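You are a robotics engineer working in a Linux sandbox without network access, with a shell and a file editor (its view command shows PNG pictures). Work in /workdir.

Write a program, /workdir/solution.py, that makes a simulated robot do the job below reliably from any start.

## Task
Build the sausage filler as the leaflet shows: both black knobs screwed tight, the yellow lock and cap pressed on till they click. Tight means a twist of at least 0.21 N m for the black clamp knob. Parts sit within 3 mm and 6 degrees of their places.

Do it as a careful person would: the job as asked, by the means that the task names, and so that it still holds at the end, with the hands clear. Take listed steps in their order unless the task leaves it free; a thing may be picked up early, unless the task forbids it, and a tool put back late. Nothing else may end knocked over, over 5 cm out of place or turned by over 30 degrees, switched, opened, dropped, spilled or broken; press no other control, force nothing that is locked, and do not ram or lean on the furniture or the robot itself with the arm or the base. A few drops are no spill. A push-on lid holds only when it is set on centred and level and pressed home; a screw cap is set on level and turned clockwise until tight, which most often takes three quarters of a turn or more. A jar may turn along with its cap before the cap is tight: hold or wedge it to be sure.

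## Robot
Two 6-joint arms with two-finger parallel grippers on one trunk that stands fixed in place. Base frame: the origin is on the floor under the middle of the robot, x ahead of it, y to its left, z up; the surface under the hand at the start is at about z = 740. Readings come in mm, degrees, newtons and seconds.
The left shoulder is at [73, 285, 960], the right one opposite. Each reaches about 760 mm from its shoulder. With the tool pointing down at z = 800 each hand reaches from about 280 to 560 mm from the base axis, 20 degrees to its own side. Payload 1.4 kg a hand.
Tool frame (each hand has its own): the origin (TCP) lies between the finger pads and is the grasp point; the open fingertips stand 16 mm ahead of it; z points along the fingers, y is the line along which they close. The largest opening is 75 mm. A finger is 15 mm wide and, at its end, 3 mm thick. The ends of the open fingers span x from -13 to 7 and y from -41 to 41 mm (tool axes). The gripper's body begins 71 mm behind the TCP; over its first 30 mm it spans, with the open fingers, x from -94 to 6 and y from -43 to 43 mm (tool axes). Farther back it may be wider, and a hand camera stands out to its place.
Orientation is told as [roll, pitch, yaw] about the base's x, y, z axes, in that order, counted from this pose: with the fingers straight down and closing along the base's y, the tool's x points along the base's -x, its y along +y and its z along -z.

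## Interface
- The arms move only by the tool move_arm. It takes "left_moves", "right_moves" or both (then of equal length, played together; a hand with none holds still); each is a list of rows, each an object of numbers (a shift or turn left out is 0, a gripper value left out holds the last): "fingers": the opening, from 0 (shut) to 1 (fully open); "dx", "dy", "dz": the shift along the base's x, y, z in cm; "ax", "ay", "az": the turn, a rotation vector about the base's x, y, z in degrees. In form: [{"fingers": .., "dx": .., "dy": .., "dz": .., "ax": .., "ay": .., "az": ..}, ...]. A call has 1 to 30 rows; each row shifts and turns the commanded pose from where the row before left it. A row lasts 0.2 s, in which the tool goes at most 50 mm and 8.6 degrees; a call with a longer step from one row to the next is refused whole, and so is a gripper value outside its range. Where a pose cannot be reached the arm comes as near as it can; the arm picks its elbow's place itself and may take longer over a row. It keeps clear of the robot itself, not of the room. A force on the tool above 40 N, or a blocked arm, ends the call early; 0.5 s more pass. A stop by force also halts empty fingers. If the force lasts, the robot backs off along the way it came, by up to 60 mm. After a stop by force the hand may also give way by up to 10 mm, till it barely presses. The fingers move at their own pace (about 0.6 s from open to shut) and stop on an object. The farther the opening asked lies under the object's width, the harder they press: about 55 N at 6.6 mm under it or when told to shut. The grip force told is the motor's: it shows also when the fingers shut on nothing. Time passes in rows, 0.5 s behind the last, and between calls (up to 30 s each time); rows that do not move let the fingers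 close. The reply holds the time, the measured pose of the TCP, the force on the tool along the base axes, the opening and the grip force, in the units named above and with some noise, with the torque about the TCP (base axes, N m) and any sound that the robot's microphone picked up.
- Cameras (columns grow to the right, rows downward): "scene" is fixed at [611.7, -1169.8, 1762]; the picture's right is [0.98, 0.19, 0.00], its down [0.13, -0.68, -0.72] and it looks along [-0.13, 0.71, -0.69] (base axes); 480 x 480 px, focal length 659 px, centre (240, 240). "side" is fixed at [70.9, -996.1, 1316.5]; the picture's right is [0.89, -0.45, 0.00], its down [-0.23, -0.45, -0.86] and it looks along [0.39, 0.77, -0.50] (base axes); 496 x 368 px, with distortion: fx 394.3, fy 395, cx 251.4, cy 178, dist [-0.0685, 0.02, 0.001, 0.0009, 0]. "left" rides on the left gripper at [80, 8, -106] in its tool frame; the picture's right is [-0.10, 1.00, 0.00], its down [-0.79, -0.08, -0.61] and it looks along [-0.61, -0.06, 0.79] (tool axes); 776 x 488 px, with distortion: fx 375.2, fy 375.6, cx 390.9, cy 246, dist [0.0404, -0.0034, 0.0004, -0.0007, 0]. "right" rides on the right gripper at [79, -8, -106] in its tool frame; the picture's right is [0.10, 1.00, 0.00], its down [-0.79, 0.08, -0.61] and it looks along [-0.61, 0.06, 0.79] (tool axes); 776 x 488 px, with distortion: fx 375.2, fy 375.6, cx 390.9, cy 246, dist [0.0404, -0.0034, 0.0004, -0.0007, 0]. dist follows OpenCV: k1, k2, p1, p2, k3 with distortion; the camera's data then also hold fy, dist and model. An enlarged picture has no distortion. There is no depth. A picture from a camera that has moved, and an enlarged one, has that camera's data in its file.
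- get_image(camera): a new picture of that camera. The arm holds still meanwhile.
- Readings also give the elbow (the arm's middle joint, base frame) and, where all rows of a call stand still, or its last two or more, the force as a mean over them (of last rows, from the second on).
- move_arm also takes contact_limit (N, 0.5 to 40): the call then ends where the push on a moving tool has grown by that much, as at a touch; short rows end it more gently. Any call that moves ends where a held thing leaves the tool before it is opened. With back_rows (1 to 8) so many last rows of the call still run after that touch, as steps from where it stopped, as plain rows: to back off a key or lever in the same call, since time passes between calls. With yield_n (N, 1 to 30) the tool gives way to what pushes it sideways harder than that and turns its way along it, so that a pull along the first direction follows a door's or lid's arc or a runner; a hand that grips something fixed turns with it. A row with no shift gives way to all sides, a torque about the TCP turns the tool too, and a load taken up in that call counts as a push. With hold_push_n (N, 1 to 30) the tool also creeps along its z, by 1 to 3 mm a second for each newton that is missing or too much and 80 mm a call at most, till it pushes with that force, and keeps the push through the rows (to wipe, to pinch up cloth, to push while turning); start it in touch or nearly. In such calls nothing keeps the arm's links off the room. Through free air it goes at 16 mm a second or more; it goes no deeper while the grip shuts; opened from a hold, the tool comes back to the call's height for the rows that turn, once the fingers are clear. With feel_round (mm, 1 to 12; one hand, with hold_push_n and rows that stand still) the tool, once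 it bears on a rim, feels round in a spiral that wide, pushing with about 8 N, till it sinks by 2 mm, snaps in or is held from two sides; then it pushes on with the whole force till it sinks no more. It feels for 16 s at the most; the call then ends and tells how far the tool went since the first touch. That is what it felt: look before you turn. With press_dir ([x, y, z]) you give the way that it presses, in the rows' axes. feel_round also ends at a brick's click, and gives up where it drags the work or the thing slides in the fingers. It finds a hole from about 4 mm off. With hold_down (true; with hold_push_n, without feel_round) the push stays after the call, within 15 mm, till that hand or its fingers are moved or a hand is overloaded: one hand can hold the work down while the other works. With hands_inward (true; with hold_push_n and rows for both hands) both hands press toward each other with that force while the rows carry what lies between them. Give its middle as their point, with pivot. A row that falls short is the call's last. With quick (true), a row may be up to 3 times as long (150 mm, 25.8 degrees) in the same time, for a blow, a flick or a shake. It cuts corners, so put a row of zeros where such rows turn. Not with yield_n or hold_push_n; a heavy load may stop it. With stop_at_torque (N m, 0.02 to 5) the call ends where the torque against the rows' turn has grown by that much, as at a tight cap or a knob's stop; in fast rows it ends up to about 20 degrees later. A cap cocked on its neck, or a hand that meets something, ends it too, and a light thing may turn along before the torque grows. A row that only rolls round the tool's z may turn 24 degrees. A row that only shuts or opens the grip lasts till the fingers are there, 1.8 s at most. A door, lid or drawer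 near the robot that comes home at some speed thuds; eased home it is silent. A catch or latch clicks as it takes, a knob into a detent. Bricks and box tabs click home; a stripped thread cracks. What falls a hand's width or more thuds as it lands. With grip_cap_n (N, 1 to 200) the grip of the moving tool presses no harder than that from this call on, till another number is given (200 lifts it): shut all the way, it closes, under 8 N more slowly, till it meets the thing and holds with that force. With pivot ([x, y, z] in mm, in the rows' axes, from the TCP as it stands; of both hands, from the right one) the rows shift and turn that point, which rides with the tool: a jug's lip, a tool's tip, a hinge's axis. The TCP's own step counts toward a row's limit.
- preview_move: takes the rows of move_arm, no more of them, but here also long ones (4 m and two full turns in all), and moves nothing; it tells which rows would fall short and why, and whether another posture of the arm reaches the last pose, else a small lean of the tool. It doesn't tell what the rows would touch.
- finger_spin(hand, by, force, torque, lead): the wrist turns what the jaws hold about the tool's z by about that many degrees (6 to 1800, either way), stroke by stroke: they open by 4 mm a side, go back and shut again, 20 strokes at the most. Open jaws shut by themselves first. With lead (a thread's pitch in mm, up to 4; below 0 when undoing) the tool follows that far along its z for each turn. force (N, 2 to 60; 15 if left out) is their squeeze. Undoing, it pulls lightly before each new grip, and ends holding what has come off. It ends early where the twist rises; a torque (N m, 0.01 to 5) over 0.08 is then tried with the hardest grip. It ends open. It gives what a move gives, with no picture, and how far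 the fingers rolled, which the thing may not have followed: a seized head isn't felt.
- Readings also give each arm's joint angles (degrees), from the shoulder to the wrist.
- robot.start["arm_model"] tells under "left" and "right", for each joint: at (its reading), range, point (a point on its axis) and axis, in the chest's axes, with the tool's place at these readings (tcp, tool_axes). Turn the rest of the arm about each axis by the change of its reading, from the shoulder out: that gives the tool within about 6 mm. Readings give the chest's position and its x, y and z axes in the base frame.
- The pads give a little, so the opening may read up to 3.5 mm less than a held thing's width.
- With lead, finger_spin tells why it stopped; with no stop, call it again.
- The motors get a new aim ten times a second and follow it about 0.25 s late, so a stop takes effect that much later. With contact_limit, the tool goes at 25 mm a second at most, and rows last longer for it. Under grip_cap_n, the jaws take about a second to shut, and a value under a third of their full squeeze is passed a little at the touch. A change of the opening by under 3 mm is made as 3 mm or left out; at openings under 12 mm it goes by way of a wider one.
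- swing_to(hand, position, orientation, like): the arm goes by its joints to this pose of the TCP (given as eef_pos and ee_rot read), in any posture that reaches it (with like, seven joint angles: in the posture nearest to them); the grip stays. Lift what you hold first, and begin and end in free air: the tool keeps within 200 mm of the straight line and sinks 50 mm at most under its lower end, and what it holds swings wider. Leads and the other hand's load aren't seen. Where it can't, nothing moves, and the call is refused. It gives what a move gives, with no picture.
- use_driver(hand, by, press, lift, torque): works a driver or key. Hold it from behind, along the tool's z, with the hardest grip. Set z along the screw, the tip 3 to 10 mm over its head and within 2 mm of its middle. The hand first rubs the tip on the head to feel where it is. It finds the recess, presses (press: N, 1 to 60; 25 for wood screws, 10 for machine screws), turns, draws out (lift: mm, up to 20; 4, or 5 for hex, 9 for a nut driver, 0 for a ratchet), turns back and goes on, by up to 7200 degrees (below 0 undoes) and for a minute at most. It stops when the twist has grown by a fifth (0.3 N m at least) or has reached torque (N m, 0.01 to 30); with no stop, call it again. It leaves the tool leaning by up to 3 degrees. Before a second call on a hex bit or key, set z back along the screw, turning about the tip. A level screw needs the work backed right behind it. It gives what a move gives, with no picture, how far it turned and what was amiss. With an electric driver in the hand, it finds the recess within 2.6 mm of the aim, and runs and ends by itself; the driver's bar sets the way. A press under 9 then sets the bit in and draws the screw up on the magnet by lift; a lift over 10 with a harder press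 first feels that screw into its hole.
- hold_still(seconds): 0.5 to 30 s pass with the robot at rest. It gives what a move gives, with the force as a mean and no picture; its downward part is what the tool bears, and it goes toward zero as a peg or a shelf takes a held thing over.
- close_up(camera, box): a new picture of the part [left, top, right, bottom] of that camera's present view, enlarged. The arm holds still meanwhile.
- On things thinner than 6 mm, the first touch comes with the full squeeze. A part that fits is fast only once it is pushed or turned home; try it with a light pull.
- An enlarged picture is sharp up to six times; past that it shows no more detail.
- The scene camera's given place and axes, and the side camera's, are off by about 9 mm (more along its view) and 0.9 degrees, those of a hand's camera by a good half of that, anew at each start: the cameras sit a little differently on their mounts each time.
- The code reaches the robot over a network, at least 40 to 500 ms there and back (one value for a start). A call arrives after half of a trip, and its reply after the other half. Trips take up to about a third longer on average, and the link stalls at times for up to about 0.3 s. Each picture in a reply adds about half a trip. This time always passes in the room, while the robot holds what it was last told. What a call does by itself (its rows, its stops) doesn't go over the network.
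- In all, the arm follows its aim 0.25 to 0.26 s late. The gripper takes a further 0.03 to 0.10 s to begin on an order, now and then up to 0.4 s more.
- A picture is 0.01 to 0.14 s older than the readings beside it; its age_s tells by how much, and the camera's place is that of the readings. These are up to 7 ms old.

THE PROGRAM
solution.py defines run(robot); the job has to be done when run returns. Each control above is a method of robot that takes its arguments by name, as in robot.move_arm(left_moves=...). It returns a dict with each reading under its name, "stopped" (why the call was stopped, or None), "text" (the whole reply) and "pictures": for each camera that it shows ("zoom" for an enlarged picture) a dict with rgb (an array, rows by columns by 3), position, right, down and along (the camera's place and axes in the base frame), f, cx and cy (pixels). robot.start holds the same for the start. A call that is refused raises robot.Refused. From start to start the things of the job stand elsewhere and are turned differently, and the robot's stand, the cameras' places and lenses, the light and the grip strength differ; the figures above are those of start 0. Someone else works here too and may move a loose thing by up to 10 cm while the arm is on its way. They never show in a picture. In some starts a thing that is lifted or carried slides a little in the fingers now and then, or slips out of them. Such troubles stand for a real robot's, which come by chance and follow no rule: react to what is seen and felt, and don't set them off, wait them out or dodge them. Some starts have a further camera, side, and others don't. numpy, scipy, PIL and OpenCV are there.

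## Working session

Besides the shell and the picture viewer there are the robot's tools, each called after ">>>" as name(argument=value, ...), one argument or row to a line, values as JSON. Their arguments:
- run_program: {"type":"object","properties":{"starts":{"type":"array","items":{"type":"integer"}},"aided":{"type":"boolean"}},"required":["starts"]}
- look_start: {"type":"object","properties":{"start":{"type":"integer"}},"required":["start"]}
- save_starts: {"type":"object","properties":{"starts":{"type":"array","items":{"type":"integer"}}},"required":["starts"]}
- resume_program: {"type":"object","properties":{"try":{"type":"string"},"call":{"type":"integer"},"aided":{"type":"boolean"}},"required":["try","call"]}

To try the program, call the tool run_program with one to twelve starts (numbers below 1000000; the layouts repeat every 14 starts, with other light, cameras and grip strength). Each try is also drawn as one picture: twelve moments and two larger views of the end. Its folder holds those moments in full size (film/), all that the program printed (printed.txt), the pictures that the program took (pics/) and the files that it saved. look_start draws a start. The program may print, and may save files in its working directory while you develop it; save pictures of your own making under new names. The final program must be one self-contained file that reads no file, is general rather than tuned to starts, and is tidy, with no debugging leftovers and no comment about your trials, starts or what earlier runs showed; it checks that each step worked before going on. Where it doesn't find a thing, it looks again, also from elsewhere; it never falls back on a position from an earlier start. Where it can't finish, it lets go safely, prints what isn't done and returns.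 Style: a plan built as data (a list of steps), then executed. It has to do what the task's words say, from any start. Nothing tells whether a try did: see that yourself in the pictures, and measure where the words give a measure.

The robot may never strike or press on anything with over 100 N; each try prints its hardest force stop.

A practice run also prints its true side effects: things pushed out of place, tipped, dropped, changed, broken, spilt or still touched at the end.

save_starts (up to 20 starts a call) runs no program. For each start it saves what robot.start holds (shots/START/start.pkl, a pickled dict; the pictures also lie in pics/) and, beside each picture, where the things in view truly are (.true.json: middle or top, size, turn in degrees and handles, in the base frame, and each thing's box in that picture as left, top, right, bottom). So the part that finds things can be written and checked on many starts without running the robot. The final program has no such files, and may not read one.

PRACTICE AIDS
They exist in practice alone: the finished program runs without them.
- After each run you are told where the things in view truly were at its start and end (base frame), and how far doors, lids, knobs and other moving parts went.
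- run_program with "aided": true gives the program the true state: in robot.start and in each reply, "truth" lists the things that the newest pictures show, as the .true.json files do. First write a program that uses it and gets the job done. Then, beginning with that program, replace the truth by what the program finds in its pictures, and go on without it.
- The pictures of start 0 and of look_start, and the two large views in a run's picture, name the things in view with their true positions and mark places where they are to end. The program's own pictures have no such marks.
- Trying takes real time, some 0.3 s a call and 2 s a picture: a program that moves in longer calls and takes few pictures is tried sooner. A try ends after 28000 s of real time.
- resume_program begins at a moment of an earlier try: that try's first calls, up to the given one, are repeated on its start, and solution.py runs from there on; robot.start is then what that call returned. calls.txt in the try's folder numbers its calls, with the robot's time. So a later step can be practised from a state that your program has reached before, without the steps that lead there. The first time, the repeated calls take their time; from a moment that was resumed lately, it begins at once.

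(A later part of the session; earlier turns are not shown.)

```bash
cd /workdir && cat src/f_calibration.py src/i_rig.py src/j_survey.py src/k_scene.py
```

```text
# ---------------------------------------------------------------- calibration

def fit_mount(arm, pictures):
    """Finds where the camera sits on the hand from pictures of the open fingers. Gives the edges' support."""
    camera = Body(None, arm.mount, (4, 4, 8, 0.6, 0.6, 0.6))
    views = [View(picture, camera) for picture in pictures]
    gap = shift(0, arm.opening / 2)
    fingers = [Body(FINGER, gap), Body(FINGER, OTHER_FINGER @ gap)]
    for view in views:
        view.tone = np.minimum(view.tone, view.grey - 0.25)
    tries = []
    for depth in (-14, -7, 0, 7, 14):
        camera.at = arm.mount @ shift(z=depth)
        tries.append((min(fit(views, fingers, reaches=(9, 5, 2.5, 1)))[0], camera.at))
    support, mount = max(tries, key=lambda item: item[0])
    if support > 0.45:
        arm.mount = arm.seen_mount = mount
    return support


def sight_base(view, guess, shape=BASE):
    """Finds the base in one view whatever the camera's error. Gives the support and the camera's pose on the base."""
    red = hue_mask(view, "red").astype(np.uint8)
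    sharp, flat = copy.copy(view), copy.copy(view)
    flat.tone = cv2.GaussianBlur(np.dstack([cv2.morphologyEx(red, cv2.MORPH_CLOSE, np.ones((3, 3)))] * 3)
                                 .astype(np.float32), (0, 0), 1.5)
    found = scan(flat, ROUGH_BASE, red, [shift(z=TABLE) @ turn("z", yaw) for yaw in range(0, 180, 10)], guess, 80, 5.0)
    base, tries = Body(shape, np.eye(4)), [(0, None)]

    def polish(camera):
        sharp.camera = Body(None, camera, (20, 20, 20, 4, 4, 4))
        support, count = fit([sharp], [base], reaches=(6, 3, 3, 1.5, 0.7))[0]
        tries.append((support * (count > 150), sharp.camera.at))
        return max(tries, key=lambda item: item[0])

    best = tries[0]
    for (_, at), flip in itertools.product(found[:6], (0, 180)):
        if best[0] < 0.8 or flip:
            flat.camera = Body(None, inverse(at @ turn("z", flip)) @ view.camera.at, (20, 20, 20, 4, 4, 4))
            fit([flat], [Body(ROUGH_BASE, base.at)], reaches=(24, 14, 14, 7, 3))
            best = polish(flat.camera.at)
        if best[0] >= 0.8 and flip:
            break
    for _ in range(14):
        if 0 < best[0] < 0.82:
            best = polish(nudged(shift(z=60), CHANCE.normal(0, (2, 2, 4, 1.5, 1.5, 1.5))) @ shift(z=-60) @ best[1])
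    return best


ERROR_SPREAD = np.array([0.5, 0.5, 0.4, 3, 2, 3] + [0.3] * 6 + [2.5, 4, 1.2, 0.35, 0.35, 1e-3])


def arm_model(arm, errors):
    """The joints' offsets, the camera's mount and the root's pose for errors given in units of their spread."""
    offsets, tweak, slip = (errors * ERROR_SPREAD).reshape(3, 6)
    usual = solve(arm.side, hand_at((400, 250 * arm.side, 800)))
    root = chain(arm.side, np.array([usual, usual + offsets]))[0][:, :3, 3]
    return offsets, nudged(np.eye(4), tweak) @ arm.seen_mount, nudged(shift(*root[0]), slip) @ shift(*-root[1])


def calibrate(arms, rounds):
    """Fits the arms' errors to rounds of sightings (arm, its joints, its camera's pose on the base).

    The base stands still within a round. Gives its pose in the last one, and each sighting's miss there.
    """
    count, middle = len(ERROR_SPREAD) * len(arms), np.array([0, 0, 60.0])
    sightings = [sighting for sightings in rounds for sighting in sightings]
    turn_of = np.repeat(np.arange(len(rounds)), [len(sightings) for sightings in rounds])
    joints = np.array([sensed for _, sensed, _ in sightings])
    backwards = np.array([inverse(camera) for _, _, camera in sightings])

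    def bases(x):
        found = np.zeros_like(backwards)
        for arm, errors in zip(arms, x[:count].reshape(len(arms), -1)):
            offsets, mount, root = arm_model(arm, errors)
            own = [sighting[0] is arm for sighting in sightings]
            found[own] = root @ chain(arm.side, joints[own] + offsets)[0] @ mount @ backwards[own]
        return found

    def misses(x):
        places = np.array([turn("z", -yaw) @ shift(-px, -py, -TABLE) for px, py, yaw in x[count:].reshape(-1, 3)])
        seen = places[turn_of] @ bases(x)
        spins = Rotation.from_matrix(seen[:, :3, :3]).as_rotvec(degrees=True)
        return np.c_[(seen[:, :3, :3] @ middle + seen[:, :3, 3] - middle) / 0.55, spins / 0.16]

    x = np.zeros(count)
    for base in bases(x)[np.searchsorted(turn_of, np.arange(len(rounds)))]:
        x = np.r_[x, base[:2, 3], bearing(base[:, 0])]
    for loss in ("soft_l1", "cauchy"):
        x = least_squares(lambda x: np.r_[x[:count], misses(x).ravel()], x, loss=loss, f_scale=3, max_nfev=20).x
    for arm, errors in zip(arms, x[:count].reshape(len(arms), -1)):
        arm.offsets, arm.mount, arm.root = arm_model(arm, errors)
    return shift(*x[-3:-1], TABLE) @ turn("z", x[-1]), np.abs(misses(x)[-len(rounds[-1]):]).max(1)


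# ---------------------------------------------------------------- the robot's controls

class Rig:
    """The robot with both arms, driven by joint paths."""

    def __init__(self, robot):
        self.robot = robot
        self.arms = [Arm(name, robot.start) for name in ("left", "right")]
        self.clicked = False

    def other(self, arm):
        return self.arms[arm is self.arms[0]]

    def call(self, control, moving, **arguments):
        """Runs a control and takes in its readings. Tells whether it ran to its end."""
        reply = getattr(self.robot, control)(**arguments)
        ended = not reply["stopped"] and "commanded pose is now" not in reply["text"]
        for arm in self.arms:
            arm.read(reply, arm in moving and not (ended and control == "move_arm"))
        self.clicked |= bool(re.search("heard:.*(click|snap)", reply["text"]))
        for arm in moving:
            if arm.held and "left the tool" in reply["text"]:
                raise Setback(f"the {arm.held.kind.name} has slipped from the fingers")
        return ended

    def send(self, aims, rest=0, **options):
        """Leads arms through their aims together and lets them rest for some rows."""
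        rows = {arm: arm.rows(path) for arm, path in aims.items()}
        count = max(map(len, rows.values())) + rest
        for arm, path in aims.items():
            rows[arm] += [{}] * (count - len(rows[arm]))
            arm.aim = path[-1]
        return all(self.call("move_arm", aims, **{arm.name + "_moves": rows[arm][k:k + 30] for arm in aims}, **options)
                   for k in range(0, count, 30))

    def follow(self, paths, pace=35.0, rest=3, free=True, force=(0, 0, 0), **options):
        """Leads arms along joint paths; free tells that they touch nothing."""
        spread = paced([arm.side for arm in paths], list(paths.values()), pace)
        ended = self.send({arm: arm.aims(path, force) for arm, path in zip(paths, spread)}, rest, **options)
        for arm in paths if ended and free else ():
            arm.learn()
        return ended

    def swing(self, goals, rest=3):
        """Leads arms together straight to these joint angles."""
        return self.follow({arm: np.linspace(arm.joints, goal, 40) for arm, goal in goals.items()}, rest=rest)

    def fingers(self, arm, gap, **options):
        row = {"fingers": float(np.clip(gap / WIDEST, 0, 1))}
        return self.call("move_arm", [arm], **{arm.name + "_moves": [row]}, **options)

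    def picture(self, arm, points=None):
        """A picture of the hand's camera, enlarged as far as it still holds these points."""
        zoom = 1.0
        if points is not None:
            local = carry(inverse(arm.tool @ arm.mount), points)
            focal, centre, size = arm.lens
            pixels = (local[:, :2] / np.maximum(local[:, 2:], 20) * focal + centre).clip(0, size)
            zoom = min(5.0, (size / (np.ptp(pixels, axis=0) + 30)).min())
        if zoom < 1.25:
            picture = self.robot.get_image(camera=arm.name)["pictures"][arm.name]
        else:
            half = size / zoom / 2
            middle = ((pixels.min(0) + pixels.max(0)) / 2).clip(half, size - half)
            picture = self.robot.close_up(camera=arm.name, box=np.r_[middle - half, middle + half].tolist())["pictures"]["zoom"]
        arm.locate(camera_pose(picture) @ inverse(arm.told_mount))
        return picture

    def look(self, arm, points=None):
        picture = self.picture(arm, points)
        return arm.view(picture)


# ---------------------------------------------------------------- the first look round

SURVEY = ((35, 220, 0, -45), (35, 400, 7, 45), (10, 440, 12, 45), (0, 330, 4, 0), (-10, 440, 12, -45),
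          (-35, 400, 7, -45), (-35, 220, 0, 45))
CLEAR_HEIGHT = 972.0


def around(point, size):
    return np.asarray(point) + size * np.array(list(itertools.product((-1, 1), repeat=3)))


def vantages(arm, point, distances, tilts, count=2500):
    """Postures from which the hand's camera has the point in view, clear of the fingers."""
    turned = (turns(2, CHANCE.uniform(-110, 110, count)) @ turns(1, -CHANCE.uniform(*tilts, count))
              @ FINGERS_DOWN[:3, :3] @ turns(0, CHANCE.uniform(-25, 25, count)))
    ray = arm.mount[:3, :3] @ (0, -0.29, 0.96)
    tools = np.tile(np.eye(4), (count, 1, 1))
    tools[:, :3, :3] = turned
    tools[:, :3, 3] = point - turned @ arm.mount[:3, 3] - CHANCE.uniform(*distances, (count, 1)) * (turned @ ray)
    joints = arm.solve(tools)
    return joints[(headroom(joints) > 10) & (tools[:, 0, 3] > 240) & (tools[:, 1, 3] * arm.side > -150)]


def stays_high(arm, goal):
    tools = arm.tools(np.linspace(arm.joints, goal, 9))
    lowest = (tools[:, 2:3, :3] @ hand_skin(arm.opening)[::5].T + tools[:, 2:3, 3:]).min((1, 2))
    return lowest[-1] > CLEAR_HEIGHT and lowest.min() > min(CLEAR_HEIGHT - 15, lowest[0] - 1)


def rest_posture(arm):
    return arm.posture(45 * arm.side, 230, 6, -30 * arm.side, 1030)


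def measure_cameras(rig):
    """Finds where each camera sits on its hand, and shuts the fingers out of its way."""
    pictures = {arm: [] for arm in rig.arms}
    for posture in ((0, 230, -3, 0), (10, 300, 2, 0), SURVEY[0]):
        rig.swing({arm: arm.posture(*posture) for arm in rig.arms})
        for arm in rig.arms:
            pictures[arm].append(rig.picture(arm))
    for arm in rig.arms:
        fit_mount(arm, pictures[arm])
        rig.fingers(arm, 0)


def sweep(rig, offset=0.0, height=990.0):
    """Pictures of the whole table, each with its arm and that arm's readings."""
    shots = []
    for swing, radius, tilt, twist in SURVEY:
        rig.swing({arm: arm.posture(swing + offset, radius, tilt + (height - 990) / 4.5, twist, height) for arm in rig.arms})
        pictures = [rig.picture(arm) for arm in rig.arms]
        shots += [(arm, arm.sensed, picture) for arm, picture in zip(rig.arms, pictures)]
    rig.swing({arm: rest_posture(arm) for arm in rig.arms})
    return shots


def view_of(shot):
    arm, sensed, picture = shot
    then = copy.copy(arm)
    then.sensed, then.opening = sensed, 0.0
    return then.view(picture)


def levelled(at):
    return shift(*at[:2, 3], TABLE) @ turn("z", bearing(at[:, 0]))


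def spot_base(shots, shape=BASE):
    """The base's pose: that of the largest red patch that turns out to have its shape."""
    patches = []
    for k, shot in enumerate(shots):
        view = view_of(shot)
        _, _, stats, middles = cv2.connectedComponentsWithStats(hue_mask(view, "red").astype(np.uint8))
        for area, ray in zip(stats[1:, cv2.CC_STAT_AREA], view.rays(middles[1:])):
            depth = (TABLE + 35 - view.eye[2]) / min(ray[2], -1e-6)
            if depth < 700 and area * (depth / view.focal[0]) ** 2 > 5000:
                patches.append((area * depth, k, (view.eye + depth * ray)[:2]))
    for _, k, spot in sorted(patches, key=lambda patch: -patch[0])[:8]:
        view = view_of(shots[k])
        support, camera = sight_base(view, spot, shape)
        if support > 0.6:
            return levelled(view.camera.at @ inverse(camera))
    raise Setback("the base is not to be seen")


def calibrate_on_base(rig, spot):
    """Looks at the base from many postures to learn the arms' errors. Gives the base's pose."""
    middle, sightings = np.r_[spot, TABLE + 50], []
    for arm in rig.arms:
        choices, used, good = vantages(arm, middle, (280, 600), (-45, 25)), [arm.joints], 0
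        for _ in range(8):
            novelty = np.min([np.linalg.norm((choices - q) * (1, 1, 0.5, 1, 1.5, 0.7), axis=1) for q in used], 0)
            goal = next((choices[k] for k in np.argsort(-novelty) if stays_high(arm, choices[k])), None)
            if goal is None or good == 4:
                break
            used.append(goal)
            rig.swing({arm: goal})
            support, camera = sight_base(rig.look(arm, around(middle, 85)), spot)
            if support > 0.74:
                sightings.append((arm, arm.sensed, camera))
                good += 1
        if good < 2:
            raise Setback(f"the {arm.name} hand's camera cannot make out the base")
        rig.swing({arm: arm.posture(0, 280, 8, 0, 1020)})
        rig.swing({arm: rest_posture(arm)})
    return calibrate(rig.arms, [sightings])[0]


# ---------------------------------------------------------------- what stands where

CELL, CORNER, CELLS = 4.0, np.array([100.0, -800.0]), (225, 400)
GROUND = np.dstack([*np.meshgrid(*(low + CELL * np.arange(n) for low, n in zip(CORNER, CELLS))),
                    np.full(CELLS[::-1], TABLE)])


def on_map(image, points):
    cells = np.rint((np.asarray(points)[..., :2] - CORNER) / CELL).astype(int).clip(0, np.subtract(CELLS, 1))
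    return image[cells[..., 1], cells[..., 0]]


def morph(mask, operation, size):
    disc = cv2.getStructuringElement(cv2.MORPH_ELLIPSE, (size, size))
    return cv2.morphologyEx(mask.astype(np.uint8), operation, disc) > 0


def floor_maps(shots):
    """For each cell of the table: how far the pictures agree that it is bare, and that it bears wood."""
    bare, wood, seen = np.zeros((3, *CELLS[::-1]))
    for shot in shots:
        view = view_of(shot)
        edges = cv2.morphologyEx(cv2.GaussianBlur(view.tone[..., 1], (0, 0), 1), cv2.MORPH_GRADIENT, np.ones((3, 3)))
        plain = morph(hue_mask(view, "grey") & (edges < 0.065), cv2.MORPH_OPEN, 7)
        weight = (view.project(GROUND)[1] > 50) * (300 / np.linalg.norm(GROUND - view.eye, axis=2)) ** 3
        for total, mask, level in ((bare, plain, 0), (wood, hue_mask(view, "wood"), 7), (seen, view.clear, 0)):
            total += weight * from_above(view, mask.astype(np.float32), TABLE + level, CORNER, CELLS, CELL)
    return bare / (seen + 1e-3), wood / (seen + 1e-3)


def table_top(bare):
    """The cells of the table: the hull of the largest bare patch."""
    patches = cv2.findContours(morph(bare > 0.6, cv2.MORPH_OPEN, 7).astype(np.uint8), cv2.RETR_EXTERNAL,
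                               cv2.CHAIN_APPROX_SIMPLE)[0]
    hull = cv2.convexHull(max(patches, key=cv2.contourArea))
    return cv2.fillConvexPoly(np.zeros(bare.shape, np.uint8), hull, 1) > 0


def find_leaflet(bare):
    """The leaflet: a straight foot with bare table before it and print behind it."""
    dark, reach, best = (1 - bare).astype(np.float32), 64, (-1, None)
    offsets = np.dstack(np.meshgrid(*[CELL * np.arange(-reach, reach + 1)] * 2))
    for yaw in range(-70, 71, 2):
        depth, along = np.moveaxis(offsets @ turn("z", yaw)[:2, :2], 2, 0)
        strips = [((depth > low) & (depth < high) & (np.abs(along) < 210)).astype(np.float32)
                  for low, high in ((-24, -10), (-4, 4), (10, 110))]
        before, foot, behind = (cv2.filter2D(dark, -1, strip / strip.sum()) for strip in strips)
        score = (foot - before) * np.minimum(np.minimum(behind, 0.9 - behind), 0.3)
        row, column = np.unravel_index(score.argmax(), score.shape)
        if score[row, column] > best[0]:
            best = (score[row, column], shift(*GROUND[row, column]) @ turn("z", yaw))
    return Body(LEAFLET, best[1])


class Part(Body):
    """A part of the filler. Once built in, it has a place on the base and a seat, where it was seen to sit."""

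    def __init__(self, kind, at):
        super().__init__(kind.shape, at)
        self.kind, self.stance, self.place, self.seat = kind, at, None, None

    def lay(self, at):
        """Puts the part there and turns it that way, but as high and as upright as its stance has it."""
        spin = (at @ inverse(self.stance))[:2, :2]
        self.at = turn("z", bearing((spin[0, 0] + spin[1, 1], spin[1, 0] - spin[0, 1]))) @ self.stance
        self.at[:2, 3] = at[:2, 3]


def judge(view, mask, kind, at, others, play=5.0):
    """Fits a lying part to a view. Gives the edges' support, the share of the part in view, and the pose."""
    body = Body(kind.shape, at, (play, play, 0.7, 1, 1, 6))
    skin = carry(at, kind.shape.skin[:150])
    share = view.sees(skin, others).mean()
    if share < 0.4:
        return 0.0, 0.0, at
    support = fit([view], [body], others, (play, 2.5, 1.2))[0][0]
    skin = carry(body.at @ inverse(at), skin)
    pixels = view.project(skin[view.sees(skin, (body, *others))])[0].astype(int)
    hue = mask[pixels[:, 1], pixels[:, 0]].mean() if len(pixels) else 0.0
    return support * min(hue / 0.55, 1), share, body.at


def spot_parts(view, mask, kind, stances, spot, reach, others, least=0.2):
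    """The poses round a spot at which one view may show such a part, with their support."""
    found, tried = [], []
    step = float(np.clip(kind.shape.reach / 12, 1.5, 3))
    for score, at in scan(view, kind.shape, mask.astype(np.uint8), stances, spot, reach, step)[:40]:
        if len(tried) < 3 and score > least and all(norm(between(at, old) * (1, 1, 1, .3, .3, .3)) > 12 for old in tried):
            tried.append(at)
            least = max(least, 0.7 * score)
            support, _, at = judge(view, mask, kind, at, others)
            found.append((support, at))
    return [item for item in found if item[0] > 0.45]


def lying(kind, level):
    return shift(z=TABLE + level) @ kind.yaws @ kind.lying


def find_parts(shots, stances, marks, others, depth):
    """Looks for the kinds of parts, in their stances, in the best few pictures of each marked patch of the table.

    Gives parts, each with how well all pictures bear it out.
    """
    spots, counts = np.unique(np.round(GROUND[marks][:, :2] / 100) * 100, axis=0, return_counts=True)
    spots, sights, guesses = spots[counts > 5], [], []
    if not len(spots) or not stances:
        return []
    corners = np.array([around((*spot, TABLE + 20), np.array([50, 50, 20])) for spot in spots])
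    for shot in shots:
        view = view_of(shot)
        seen = view.sees(corners.reshape(-1, 3), others).reshape(len(spots), -1).mean(1)
        sights.append(np.sqrt(seen) / np.linalg.norm(corners.mean(1) - view.eye, axis=1))
    for shot, sight in zip(shots, sights):
        view = view_of(shot)
        masks = {hue: hue_mask(view, hue) for hue in {kind.hue for kind in stances}}
        for spot, kind in itertools.product(spots[sight > np.sort(sights, 0)[-depth - 1]], stances):
            found = spot_parts(view, masks[kind.hue], kind, stances[kind], spot, 58, others)
            guesses += [(support, Part(kind, at)) for support, at in found]
    kept = []
    for _, part in sorted(guesses, key=lambda guess: -guess[0]):
        if all(old.kind is not part.kind or norm(old.middle - part.middle) > 6 for old in kept):
            kept.append(part)
    return sorted(zip(merits(shots, kept, others, 0.0), kept), key=lambda item: -item[0])


def merits(shots, parts, others, trust):
    """How well the pictures bear each part out; one that they hardly show gets the trust."""
    sums = np.tile((0.1 * trust, 0.1), (len(parts), 1))
    for view in map(view_of, shots if parts else ()):
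        masks = {hue: hue_mask(view, hue) for hue in {part.kind.hue for part in parts}}
        for total, part in zip(sums, parts):
            support, share, _ = judge(view, masks[part.kind.hue], part.kind, part.at, [b for b in others if b is not part])
            total += share * (300 / norm(part.middle - view.eye)) ** 2 * np.array([support, 1])
    return sums[:, 0] / sums[:, 1]


def footprint(body, margin):
    """The cells of the table that lie under a body or near it."""
    cells = np.rint((body.skin[:, :2] - CORNER) / CELL).astype(np.int32)
    mask = cv2.fillConvexPoly(np.zeros(CELLS[::-1], np.uint8), cv2.convexHull(cells), 1)
    return morph(mask, cv2.MORPH_DILATE, 2 * int(margin / CELL) + 1)


def distance_map(free):
    return cv2.distanceTransform(free.astype(np.uint8), cv2.DIST_L2, 5) * CELL - CELL / 2


class Boards:
    """The low wooden rests, as far as the floor map shows them."""

    def __init__(self, wood):
        self.away = distance_map(~wood)

    def gaps(self, points):
        return np.maximum(on_map(self.away, points), points[:, 2] - TABLE - 15)


class Scene:
    """Where things stand, as last seen."""

    def __init__(self, base):
        self.base, self.parts = Body(BASE, base), []
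        self.leaflet = self.boards = self.room = None
        self.rests = {}

    @property
    def built(self):
        return [part for part in self.parts if part.seat is not None]

    @property
    def loose(self):
        return [part for part in self.parts if part.seat is None]

    def part_on(self, seat):
        return min(self.built, key=lambda part: norm((part.place - seat)[:3, 3]))

    def move_base(self, at):
        self.base.at = at
        for part in self.built:
            part.at = at @ part.seat

    def work(self, *without):
        """The base and what is built on it, as one body that stands level."""
        whole = Group([Body(BASE, np.eye(4)), *(Body(part.shape, part.seat) for part in self.built if part not in without)])
        return Body(whole, shift(*self.base.at[:3, 3]) @ turn("z", bearing(self.base.at[:, 0])), (3, 3, 3, 0.25, 0.25, 0.7))

    def bodies(self, *without):
        return [body for body in (self.base, self.leaflet, *self.rests.values(), *self.parts) if body not in without]

    def obstacles(self, *without):
        return [body for body in (self.boards, *self.bodies()) if body not in without]

    def bench(self):
        """The cells of the table that the work on the base needs."""
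        return footprint(self.base, 50) | footprint(Body(NOZZLE.shape, self.base.at @ NOZZLE_SEAT), 50)

    def lacks(self, kind):
        return kind.count - sum(part.kind is kind for part in self.parts)

    def take_in(self, shots):
        """Finds the loose parts anew in pictures of the whole table and, the first time, what else stands on it."""
        bare, wood = floor_maps(shots)
        top, first = table_top(bare), self.leaflet is None
        self.leaflet = self.leaflet or find_leaflet(bare)
        self.parts = self.built + list(itertools.compress(self.loose, merits(shots, self.loose, self.bodies(), 1.0) > 0.5))
        reach = np.minimum(*(np.linalg.norm(GROUND[..., :2] - SHOULDER[:2] * (1, side), axis=2) for side in (1, -1)))
        marks = (bare < 0.72) & (reach < 770) & (GROUND[..., 0] > 180) & morph(top, cv2.MORPH_ERODE, 5)
        known = [footprint(body, 8 if body is self.leaflet else 12) for body in (self.leaflet, self.base, *self.loose)]
        marks = morph(marks & ~np.any(known, 0), cv2.MORPH_OPEN, 3)
        for kinds, depth in ((KINDS[:-2], 2), (KINDS[-2:], 2), (KINDS, 8)):
            stances = {kind: lying(kind, kind.perch * (first or depth == 2)) for kind in kinds if self.lacks(kind)}
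            for merit, part in find_parts(shots, stances, marks, self.bodies(), depth):
                apart = all(min(old.distance(part.skin).min(), part.distance(old.skin).min()) > -3 for old in self.parts)
                if merit > 0.5 and apart and self.lacks(part.kind):
                    part.stance = stances[part.kind][0]
                    part.lay(part.at)
                    self.parts.append(part)
                    marks &= ~footprint(part, 14)
            marks &= ~morph(wood > 0.3, cv2.MORPH_DILATE, 3)
        if first:
            self.map_out(shots, top, wood > 0.3)

    def map_out(self, shots, top, wood):
        """Notes the rests, and how far each cell of the table is from them, the leaflet and the table's edge."""
        for part in self.parts:
            level = levelled(part.at)
            if part.kind is BRIDGE:
                self.rests[BRIDGE] = Body(BRIDGE_REST, level)
            if part.kind is RING:
                self.rests[RING] = find_seal_board(shots, level, self.bodies())
            if part.kind.hue == "yellow":
                wood &= ~footprint(part, 12)
        fixed = np.any([footprint(body, 0) for body in (self.leaflet, *self.rests.values())], 0)
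        wood = morph(morph(wood & ~morph(fixed, cv2.MORPH_DILATE, 9), cv2.MORPH_CLOSE, 5), cv2.MORPH_OPEN, 5)
        self.boards = Boards(wood)
        self.room = distance_map(top & ~wood & ~fixed & (GROUND[..., 0] > 175))


def find_seal_board(shots, guess, others):
    """The board under the ring, with its two rails."""
    tries = [Body(SEAL_BOARD, guess @ turn("z", yaw)) for yaw in range(0, 180, 10)]
    merits = np.zeros(len(tries))
    for view in map(view_of, shots):
        if view.sees(tries[0].skin[:100], others).mean() > 0.5 and norm(guess[:3, 3] - view.eye) < 550:
            for k, board in enumerate(tries):
                support, count = fit([view], [Body(SEAL_BOARD, board.at, (3, 3, 1, 1, 1, 4))], others, (5, 2.5, 1.2))[0]
                merits[k] += support * count
    return tries[int((2 * merits + np.roll(merits, 1) + np.roll(merits, -1)).argmax())]
```

```bash
cd /workdir && cat src/l_planning.py
```

```text
# ---------------------------------------------------------------- keeping clear

LINK_RADIUS = 44.0
HAND_MARGINS = np.r_[np.tile(np.interp(FINGER_POINTS[:, 2], (-60, -5), (6, 1)), 2), np.full(len(HOUSING_POINTS), 7.0)]
TABLE_MARGINS = np.r_[np.tile(np.interp(FINGER_POINTS[:, 2], (-50, 0), (4, -2.5)), 2), np.zeros(len(HOUSING_POINTS))]


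def link_points(arm, joints):
    """Points on the axes of the upper arm, the forearm, the wrist and its motor."""
    places = carry(arm.root, chain(arm.side, joints)[1])
    shares = [np.linspace(0, 1, count + 1)[1:, None] for count in (8, 8, 3, 3)]
    links = [places[..., k:k + 1, :] * (1 - share) + places[..., k + 1:k + 2, :] * share for k, share in enumerate(shares)]
    return np.concatenate(links, -2)[..., 3:, :]


class Limb:
    """An arm and its load, standing still, as a thing to keep clear of."""

    def __init__(self, arm, rise=0.0):
        self.links = link_points(arm, arm.joints) + rise * UP
        bodies = [Body(HOUSING, arm.tool), *arm.hand()[:2], *filter(None, [arm.held])]
        self.bodies = [Body(body.shape, shift(z=rise) @ body.at) for body in bodies]

    def gaps(self, points):
        gaps = np.min([body.gaps(points) for body in self.bodies], 0)
        near = ((points > self.links.min(0) - 120) & (points < self.links.max(0) + 120)).all(1)
        away = np.linalg.norm(points[near, None] - self.links, axis=2).min(1) - LINK_RADIUS
        gaps[near] = np.minimum(gaps[near], away)
        return gaps - 10


def clearance(arm, joints, opening, obstacles, load=None):
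    """How much room, beyond the least that it needs, the arm has in each of these postures."""
    joints = np.atleast_2d(joints)
    own = hand_skin(opening) if load is None else np.vstack([hand_skin(opening), load])
    tools, links = arm.tools(joints), link_points(arm, joints)
    points = np.concatenate([own @ tools[:, :3, :3].transpose(0, 2, 1) + tools[:, None, :3, 3], links], 1)
    rest = np.r_[np.zeros(len(own) - len(HAND_MARGINS)), np.full(links.shape[1], LINK_RADIUS + 5)]
    gaps = np.min([thing.gaps(points.reshape(-1, 3)) for thing in (Body(STAND, np.eye(4)), *obstacles)], 0)
    return np.minimum(gaps.reshape(len(joints), -1) - np.r_[HAND_MARGINS, rest],
                      points[..., 2] - TABLE - np.r_[TABLE_MARGINS, rest]).min(1)


def strain(arm, joints):
    """How awkward postures are for fine work; without end where they cannot be taken."""
    room, joints = headroom(joints), np.nan_to_num(joints)
    tools, places = chain(arm.side, joints)
    radius = np.linalg.norm((tools[..., :3, 3] - arm.shoulder)[..., :2], axis=-1)
    cost = (5 / np.maximum(room, 1) + ((joints[..., 4] - 90) / 45) ** 2 + (joints[..., 5] / 110) ** 2
            + (radius / 520) ** 4 + (210 / np.maximum(radius, 1)) ** 4)
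    clear = STAND.distance(places[..., 2:, :]).min(-1) > LINK_RADIUS + 12
    return np.where((room > 2.5) & clear, cost, np.inf)


def straight(arm, start, goal, step=6.0):
    """The joints along a straight line between two poses of the tool."""
    move = between(start, goal)
    count = int(max(norm(move[:3]) / step, norm(move[3:]) / 3)) + 2
    return arm.solve(np.array([nudged(start, share * move) for share in np.linspace(0, 1, count)]))


def route(arm, goal, obstacles, margin=16.0):
    """Postures through which the arm gets to the goal with room to spare; None if there is no way."""
    load = None if arm.held is None else carry(arm.grip, arm.held.shape.skin[:350])
    ends = np.array([arm.joints, goal])
    end_tools, end_room = arm.tools(ends), clearance(arm, ends, arm.opening, obstacles, load)

    def passable(a, b):
        joints = np.linspace(a, b, int(np.abs(b - a).max() / 1.5) + 2)
        for some in (joints[::6], joints):
            away = np.linalg.norm(arm.tools(some)[:, None, :3, 3] - end_tools[:, :3, 3], axis=2)
            need = np.minimum(margin, (end_room - 3 + 0.1 * away).min(1))
            if (clearance(arm, some, arm.opening, obstacles, load) < need).any():
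                return False
        return True

    if passable(*ends):
        return list(ends)
    nodes = [*ends]
    for tool, joints in zip(end_tools, ends):
        for rise, back, tilt in itertools.product((45, 100, 170, 240), (0, 70, 150), (0, 14)):
            own = turn("z", -arm.side * joints[0])[:3, :3]
            nodes.append(arm.solve(nudged(tool, np.r_[own @ (-back, 0, rise), own @ (0, -tilt, 0)])))
    for _ in range(40):
        swing = -arm.side * CHANCE.uniform(ends[:, 0].min() - 12, ends[:, 0].max() + 12)
        nodes.append(arm.posture(swing, *CHANCE.uniform((230, 0, 0, 880), (560, 45, 0, 1120))))
        nodes[-1][5] = CHANCE.uniform(*np.sort(ends[:, 5]))
    nodes = np.array(nodes[2:])[np.isfinite(strain(arm, np.array(nodes[2:])))]
    nodes = np.vstack([ends, nodes[clearance(arm, nodes, arm.opening, obstacles, load) > 0.6 * margin]])
    costs = np.linalg.norm((nodes[:, None] - nodes) * (1, 1, 0.8, 0.7, 0.7, 0.5), axis=2) + 15
    checked = {(0, 1)}
    costs[0, 1] = costs[1, 0] = np.inf
    for _ in range(250):
        before, way = dijkstra(costs, indices=1, return_predecessors=True)[1], [0]
        while before[way[-1]] >= 0:
            way.append(before[way[-1]])
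        if len(way) == 1:
            return None
        for a, b in zip(way, way[1:]):
            if (a, b) not in checked and not passable(nodes[a], nodes[b]):
                costs[a, b] = costs[b, a] = np.inf
                break
            checked.add((a, b))
        else:
            return list(nodes[way])
    return None


def watch_posts(watcher, arm, scene, spot, sink):
    """Postures, best first, from which the watcher's camera sees the arm's work at a spot and leaves it room."""
    choices = vantages(watcher, spot, (190, 560), (0, 65), 6000)
    rays = (watcher.tools(choices) @ watcher.mount)[:, :3, 3] - spot
    own, away = (arm.tool @ arm.mount)[:2, 3] - spot[:2], np.linalg.norm(rays, axis=1)
    alike = rays[:, :2] @ own / norm(own) / np.linalg.norm(rays[:, :2], axis=1)
    costs = away / 250 + alike ** 2 + ((rays[:, 2] / away - 0.55) / 0.3) ** 2 + 0.15 * strain(watcher, choices)
    limbs = [Limb(arm, rise) for rise in (-sink, 0, 30)]
    things = [scene.base, *scene.parts]
    marks = [arm.held.skin[:40]] if arm.held else []
    marks.append(np.vstack([thing.skin for thing in (scene.base, *scene.built)]))
    marks[-1] = marks[-1][np.argsort(np.linalg.norm(marks[-1] - spot, axis=1))[:400:10]]
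    posts = []
    for k in np.argsort(costs)[:240]:
        if len(posts) < 25 and clearance(watcher, choices[k], 0, [*scene.obstacles(), *limbs])[0] > 22:
            hidden = [np.any([body.hides(spot + rays[k], points) for body in (*limbs[1].bodies, *things)], 0).mean()
                      for points in marks]
            posts.append((costs[k] + 3 * sum(hidden), k))
    return [choices[k] for _, k in sorted(posts)]


# ---------------------------------------------------------------- choosing how to hold a part

HOVER = 40.0


@dataclass
class Move:
    """How a part goes from one place to another: both poses are those on which the grip lies."""
    arm: Arm
    grip: Grip
    source: np.ndarray
    goal: np.ndarray
    cost: float


def freed(grip):
    """The fingers' gap that lets go of a part."""
    return min(grip.width + np.clip(grip.opening - grip.width, -12, 12), WIDEST)


def hold_costs(arm, grips, poses, rise):
    """The strain of each grip on each pose, there and lifted."""
    tools = poses[None] @ np.array([grip.tool for grip in grips])[:, None]
    return (strain(arm, arm.solve(tools)) + strain(arm, arm.solve(shift(z=rise) @ tools))) / 2


def has_room(arm, tool, opening, rise, obstacles):
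    """Whether the hand can come straight down to this pose."""
    joints = arm.solve(np.array([shift(z=z) @ tool for z in spaced(0, rise, 14)]))
    return all(clearance(arm, some, opening, obstacles).min() > 0 for some in (joints[:1], joints[1:]))


def plan_move(arms, part, goal, rise, obstacles, later, rough=False, effort=260):
    """The easiest way for one arm to take a part among the obstacles and to set it down among the later ones."""
    kind = part.kind
    grips = [grip for grip in kind.grips if rough or not grip.rough]
    sources, goals = part.at @ kind.symmetry, goal @ kind.symmetry
    options = []
    for arm in arms:
        taking, setting = hold_costs(arm, grips, sources, HOVER), 1.5 * hold_costs(arm, grips, goals, rise)
        options += [(grip.cost + a.min() + b.min(), arm, grip, a, b) for grip, a, b in zip(grips, taking, setting)]
    best, checks = None, itertools.count()

    def easiest(arm, grip, poses, costs, opening, rise, obstacles):
        for k in np.argsort(costs):
            tool = poses[k] @ grip.tool
            if (np.isfinite(costs[k]) and next(checks) < effort and has_room(arm, tool, opening, rise, obstacles)
                    and has_room(arm, tool, grip.width, 1, [thing for thing in obstacles if thing is not part])):
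                return poses[k], costs[k]
        return None, np.inf

    for least, arm, grip, taking, setting in sorted(options, key=lambda option: option[0]):
        if least >= (best.cost if best else np.inf):
            break
        source, first = easiest(arm, grip, sources, taking, grip.opening, HOVER, obstacles)
        if source is not None:
            target, second = easiest(arm, grip, goals, setting, freed(grip), rise, later)
            if grip.cost + first + second < (best.cost if best else np.inf):
                best = Move(arm, grip, source, target, grip.cost + first + second)
    return best


def in_the_way(move, rise, parts):
    """Those of the parts that leave the hand no room for a move, and the cells of the table that it needs."""
    ends = ((move.source @ move.grip.tool, move.grip.opening, HOVER), (move.goal @ move.grip.tool, freed(move.grip), rise))
    needed = [footprint(Body(shape, tool), 30) for tool, _, _ in ends for shape in (HOUSING, BLADE)]
    return [part for part in parts if not all(has_room(move.arm, *end, [part]) for end in ends)], np.any(needed, 0)


def parking_places(scene, part, taken, count=400):
    """Poses at which a part would lie free on the table, outside the cells that are taken."""
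    for body in scene.bodies(part):
        taken = taken | footprint(body, 8 + 0.25 * (body.skin[:, 2].max() - TABLE))
    room = np.minimum(scene.room, distance_map(~taken))
    outline = carry(part.kind.lying, part.shape.skin[:80])
    spots = GROUND[(room > 30) & (GROUND[..., 0] > 240) & (GROUND[..., 0] < 620) & (np.abs(GROUND[..., 1]) < 600)]
    places = [shift(*spot) @ turn("z", CHANCE.uniform(0, 360)) for spot in CHANCE.permutation(spots)[:count]]
    places = [(on_map(room, carry(place, outline)).min(), place @ part.kind.lying) for place in places]
    return [(25 / free, place) for free, place in places if free > 18]


def plan_parking(arms, scene, part, taken, obstacles, seat=None, rise=0.0):
    """A way to lay a part on a free spot; if it has a seat, on one from where it can be brought there."""
    kind, later = part.kind, scene.obstacles(part)
    sources, fine = part.at @ kind.symmetry, [grip for grip in kind.grips if not grip.rough]
    takers = [(arm, grip, grip.cost + costs.min()) for arm in arms
              for grip, costs in zip(kind.grips, hold_costs(arm, kind.grips, sources, HOVER))
              if np.isfinite(costs.min()) and any(has_room(arm, sources[k] @ grip.tool, grip.opening, HOVER, obstacles)
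                                                  for k in np.argsort(costs)[:8] if np.isfinite(costs[k]))]
    takers = sorted(takers, key=lambda taker: taker[2])[:24]
    if not takers:
        return None
    seating = {arm: 0 if seat is None else hold_costs(arm, fine, seat @ kind.symmetry, rise).min(1) for arm in arms}
    choices = []
    for cost, place in parking_places(scene, part, taken)[:120]:
        poses = place @ kind.symmetry[::len(kind.symmetry) // 8 + 1]
        for arm in {taker[0] for taker in takers}:
            grips, costs = zip(*(taker[1:] for taker in takers if taker[0] is arm))
            there = (hold_costs(arm, grips, poses, HOVER).min(1) + costs).min()
            if np.isfinite(there):
                onward = min((hold_costs(other, fine, poses, HOVER).min(1) + seating[other]).min() for other in arms)
                choices.append((cost + there + onward + norm((place - part.at)[:3, 3]) / 400, place))
    for cost, place in sorted(choices, key=lambda choice: choice[0])[:10]:
        parked = Part(kind, place)
        onward = seat is None or plan_move(arms, parked, seat, rise, [*later, parked], later)
        move = np.isfinite(cost) and onward and plan_move(arms, part, place, HOVER, obstacles, later, True)
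        if move:
            return move
    return None


# ---------------------------------------------------------------- choosing how to press and to turn

def press_poses(top, tilts=(8, 14, 20, 27, 35)):
    """The poses at which the shut fingertips stand on a point."""
    return np.array([pinch(top, heading, tilt, 0.3) for heading in range(0, 360, 10) for tilt in tilts])


def press_costs(arm, tools):
    """The strain of pressing down from these poses; it grows with the load on the soft wrist."""
    joints = arm.solve(tools)
    bend = np.linalg.norm(arm.give(np.nan_to_num(joints), -UP, (0, 0, 16))[..., 3:], axis=-1)
    return strain(arm, joints) + strain(arm, arm.solve(shift(z=15) @ tools)) / 2 + (bend / 0.2) ** 2


def plan_press(arms, part, obstacles):
    """The arm and the tool's pose for pressing a part home."""
    tools = press_poses(carry(part.at, (0, 0, part.shape.high[2])))
    options = [(cost, arm, tool) for arm in arms for cost, tool in zip(press_costs(arm, tools), tools) if np.isfinite(cost)]
    for _, arm, tool in sorted(options, key=lambda option: option[0]):
        if has_room(arm, tool, 0, 15, obstacles):
            return arm, tool
    raise Setback(f"no hand can press on the {part.kind.name}")


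def plan_strokes(arms, seat, obstacles):
    """The arm and the tool's poses, 5 degrees apart, for its best clockwise stroke on a knob."""
    best = (8, None, None)
    for arm, grip in itertools.product(arms, KNOB.grips):
        outward = shift(*seat[:3, 3]) @ turn("z", bearing(seat[:3, 3] - arm.shoulder))
        tools = np.array([outward @ turn("z", angle) @ grip.tool for angle in range(100, -101, -5)])
        joints = arm.solve(tools)
        fine = (headroom(joints) > 5) & np.isfinite(strain(arm, joints))
        if fine.any():
            fine[fine] = clearance(arm, joints[fine], grip.opening, obstacles) > 1
        for first, last in np.flatnonzero(np.diff(np.r_[0, fine, 0])).reshape(-1, 2):
            best = max(best, (last - first - 4 * grip.cost, arm, tools[first:last]), key=lambda option: option[0])
    if best[1] is None:
        raise Setback("no hand can turn the knob")
    return best[1:]


# ---------------------------------------------------------------- choosing where the base goes

PLATE = np.vstack([np.c_[spaced(-95, 95, 12), np.full(17, y)] for y in (-70, -5, 60)]
                  + [np.c_[np.full(12, x), spaced(-70, 60, 12)] for x in (-95, 95)])
SPOUT = np.c_[np.zeros(6), np.linspace(-80, -160, 6)]
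SWAY = 95.0


def placed(states, points):
    """Points of the base on the table for states (x, y, yaw) of the base."""
    return np.asarray(points, float) @ turns(2, states[..., 2])[..., :2, :2].swapaxes(-1, -2) + states[..., None, :2]


def state_pose(states):
    poses = np.zeros(states.shape[:-1] + (4, 4))
    poses[..., :3, :3], poses[..., :2, 3], poses[..., 2:, 3] = turns(2, states[..., 2]), states[..., :2], (TABLE, 1)
    return poses


def drawn(states, rods, pulls, steps=12):
    """The states that the base passes when one of its rods is drawn straight across the table."""
    passed = []
    for _ in range(steps):
        lever = rods[:, None] * ROD_X * turns(2, states[:, 2])[:, :2, 0]
        across = lever[:, ::-1] * (-1, 1)
        spin = (across * pulls).sum(1) / steps / (SWAY ** 2 + ROD_X ** 2)
        states = states + np.c_[pulls / steps - spin[:, None] * across, np.degrees(spin)]
        passed.append(states)
    return np.array(passed)


def bench_needs(steps):
    """For each awkward step some poses of the tool on the base that would do, and their costs."""
    needs, built = [], [Body(BASE, np.eye(4))]
    for step in steps:
        ways = []
        if step.action == "press":
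            top = carry(step.seat, (0, 0, step.kind.shape.high[2] + 2))
            ways = [(tool, 0, 15, 0) for tool in press_poses(top, (14,))]
        elif step.kind in (NOZZLE, LOCK, BRIDGE):
            ways = [(shift(z=step.release) @ step.seat @ spin @ grip.tool, freed(grip), step.entries[0] + 14, grip.cost)
                    for grip in step.kind.grips for spin in step.kind.symmetry if not grip.rough]
        ways = [([tool, shift(z=rise) @ tool], cost) for tool, gap, rise, cost in ways
                if all((body.distance(carry(tool, hand_skin(gap))) > HAND_MARGINS).all() for body in built)]
        needs += [tuple(map(np.array, zip(*ways[::len(ways) // 20 + 1])))] if ways else []
        built += [Body(step.kind.shape, step.seat)] if step.action == "fit_part" else []
    return needs


def bench_costs(arms, needs, states):
    """How awkward the work is with the base in these states."""
    cells, back = np.unique(np.round(states / (8, 8, 4)) * (8, 8, 4), axis=0, return_inverse=True)
    costs = np.full((len(needs), len(cells)), 20.0)
    for arm, (cost, (tools, extra)) in itertools.product(arms, zip(costs, needs)):
        near = np.flatnonzero(np.linalg.norm(cells[:, :2] - arm.shoulder[:2], axis=1) < 540)
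        for some in np.array_split(near, len(near) // 200 + 1):
            joints = arm.solve(state_pose(cells[some])[:, None, None] @ tools)
            awkward = strain(arm, joints) + np.maximum(9 - headroom(joints), 0)
            cost[some] = np.minimum(cost[some], (awkward.mean(2) + extra).min(1))
    return costs.sum(0)[back.ravel()] + (np.maximum(340 - states[:, 0], 0) / 20) ** 2


@dataclass
class Draw:
    """One pull on a rod: the poses that the base passes, the parts in its way, and the cells that it will sweep."""
    rod: int
    poses: np.ndarray
    in_the_way: list
    swept: np.ndarray


def plan_draws(arms, scene, needs, count=2400):
    """The first pulls of the best ways to draw the base to a better place in one or two pulls, best first."""
    start = np.r_[scene.base.at[:2, 3], bearing(scene.base.at[:, 0])]
    rooms = [scene.room, *(distance_map(~footprint(part, 0)) for part in scene.loose)]
    spare = [min(14, on_map(room, placed(start, PLATE)).min() - 2) for room in rooms]

    def rate(ways):
        states, costs, stages = np.tile(start, (len(ways), 1)), np.zeros(len(ways)), []
        for rods, pulls in zip(ways[:, :, 0].T, ways[:, :, 1:].swapaxes(0, 1)):
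            hitch, length = states[:, :2] + rods[:, None] * ROD_X * turns(2, states[:, 2])[:, :2, 0], np.hypot(*pulls.T)
            radii = np.linalg.norm(np.array([hitch, hitch + pulls]) - [[[arm.shoulder[:2]]] for arm in arms], axis=3)
            fine = (np.abs(radii - 500) < 180).all(1).any(0) & (length < 280) & ((hitch + pulls)[:, 0] > 300)
            costs += np.where(length > 0, np.where(fine, 2 + length / 200, np.inf), 0)
            stages.append(drawn(states, rods, pulls))
            states = stages[-1][-1]
        passed = np.vstack(stages)
        plates = placed(passed[1::2], PLATE)
        touched = np.array([on_map(room, plates).min((0, 2)) < least for room, least in zip(rooms, spare)])
        fine = np.isfinite(costs) & ~touched[0]
        costs[fine] += bench_costs(arms, needs, states[fine]) + touched[1:, fine].sum(0)
        return np.where(fine, costs, np.inf), passed, touched[1:]

    ways = np.dstack([CHANCE.choice((-1, 1), (count, 2)), CHANCE.normal((-50, 0), 80, (count, 2, 2))])
    ways[::2, 1, 1:] = 0
    for spread in (30, 15, 8):
        best = ways[np.argsort(rate(ways)[0])[:80]]
        ways = np.vstack([best, *(best + CHANCE.normal(0, (0, spread, spread), best.shape) * (best != 0) for _ in range(12))])
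    (costs, passed, touched), idle = rate(ways), bench_costs(arms, needs, start[None])[0]
    for k in np.argsort(costs)[:300:3]:
        if costs[k] < idle - 1:
            swept = np.zeros(CELLS[::-1], np.uint8)
            for plate in (placed(start, PLATE), *placed(passed[:, k], PLATE), placed(passed[-1, k], SPOUT)):
                cv2.fillConvexPoly(swept, cv2.convexHull(np.rint((plate - CORNER) / CELL).astype(np.int32)), 1)
            yield Draw(ways[k, 0, 0], state_pose(np.vstack([start, passed[2:12:3, k]])),
                       list(itertools.compress(scene.loose, touched[:, k])), morph(swept, cv2.MORPH_DILATE, 15))


def plan_hitch(arms, draw, obstacles):
    """The arm and the tool's poses for a draw: before the rod, on it, at the pull's end, and clear again."""
    options = []
    rods = [carry(at, (draw.rod * ROD_X, 0, 0)) for at in draw.poses]
    for arm, skew, tilt, height in itertools.product(arms, range(-60, 61, 15), (56, 64), (85, 100, 115)):
        tools = [hand_at(rod + height * UP, bearing(rod - arm.shoulder) + skew, tilt) @ shift(z=-7) for rod in rods]
        away = [shift(*-42 * tool[:2, 2] / norm(tool[:2, 2])) @ tool for tool in (tools[0], tools[-1])]
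        tools = np.array([away[0], *tools, away[1]])
        options.append((strain(arm, arm.solve(tools)).mean() + (height - 85) / 40, arm, tools))
    for cost, arm, tools in sorted(options, key=lambda option: option[0]):
        checks = zip(arm.solve(tools), [draw.poses[0], *draw.poses, draw.poses[-1]])
        if np.isfinite(cost) and all(clearance(arm, joints, 30, [*obstacles, Body(BASE, at)])[0] > 0 for joints, at in checks):
            return arm, tools
    return None
```

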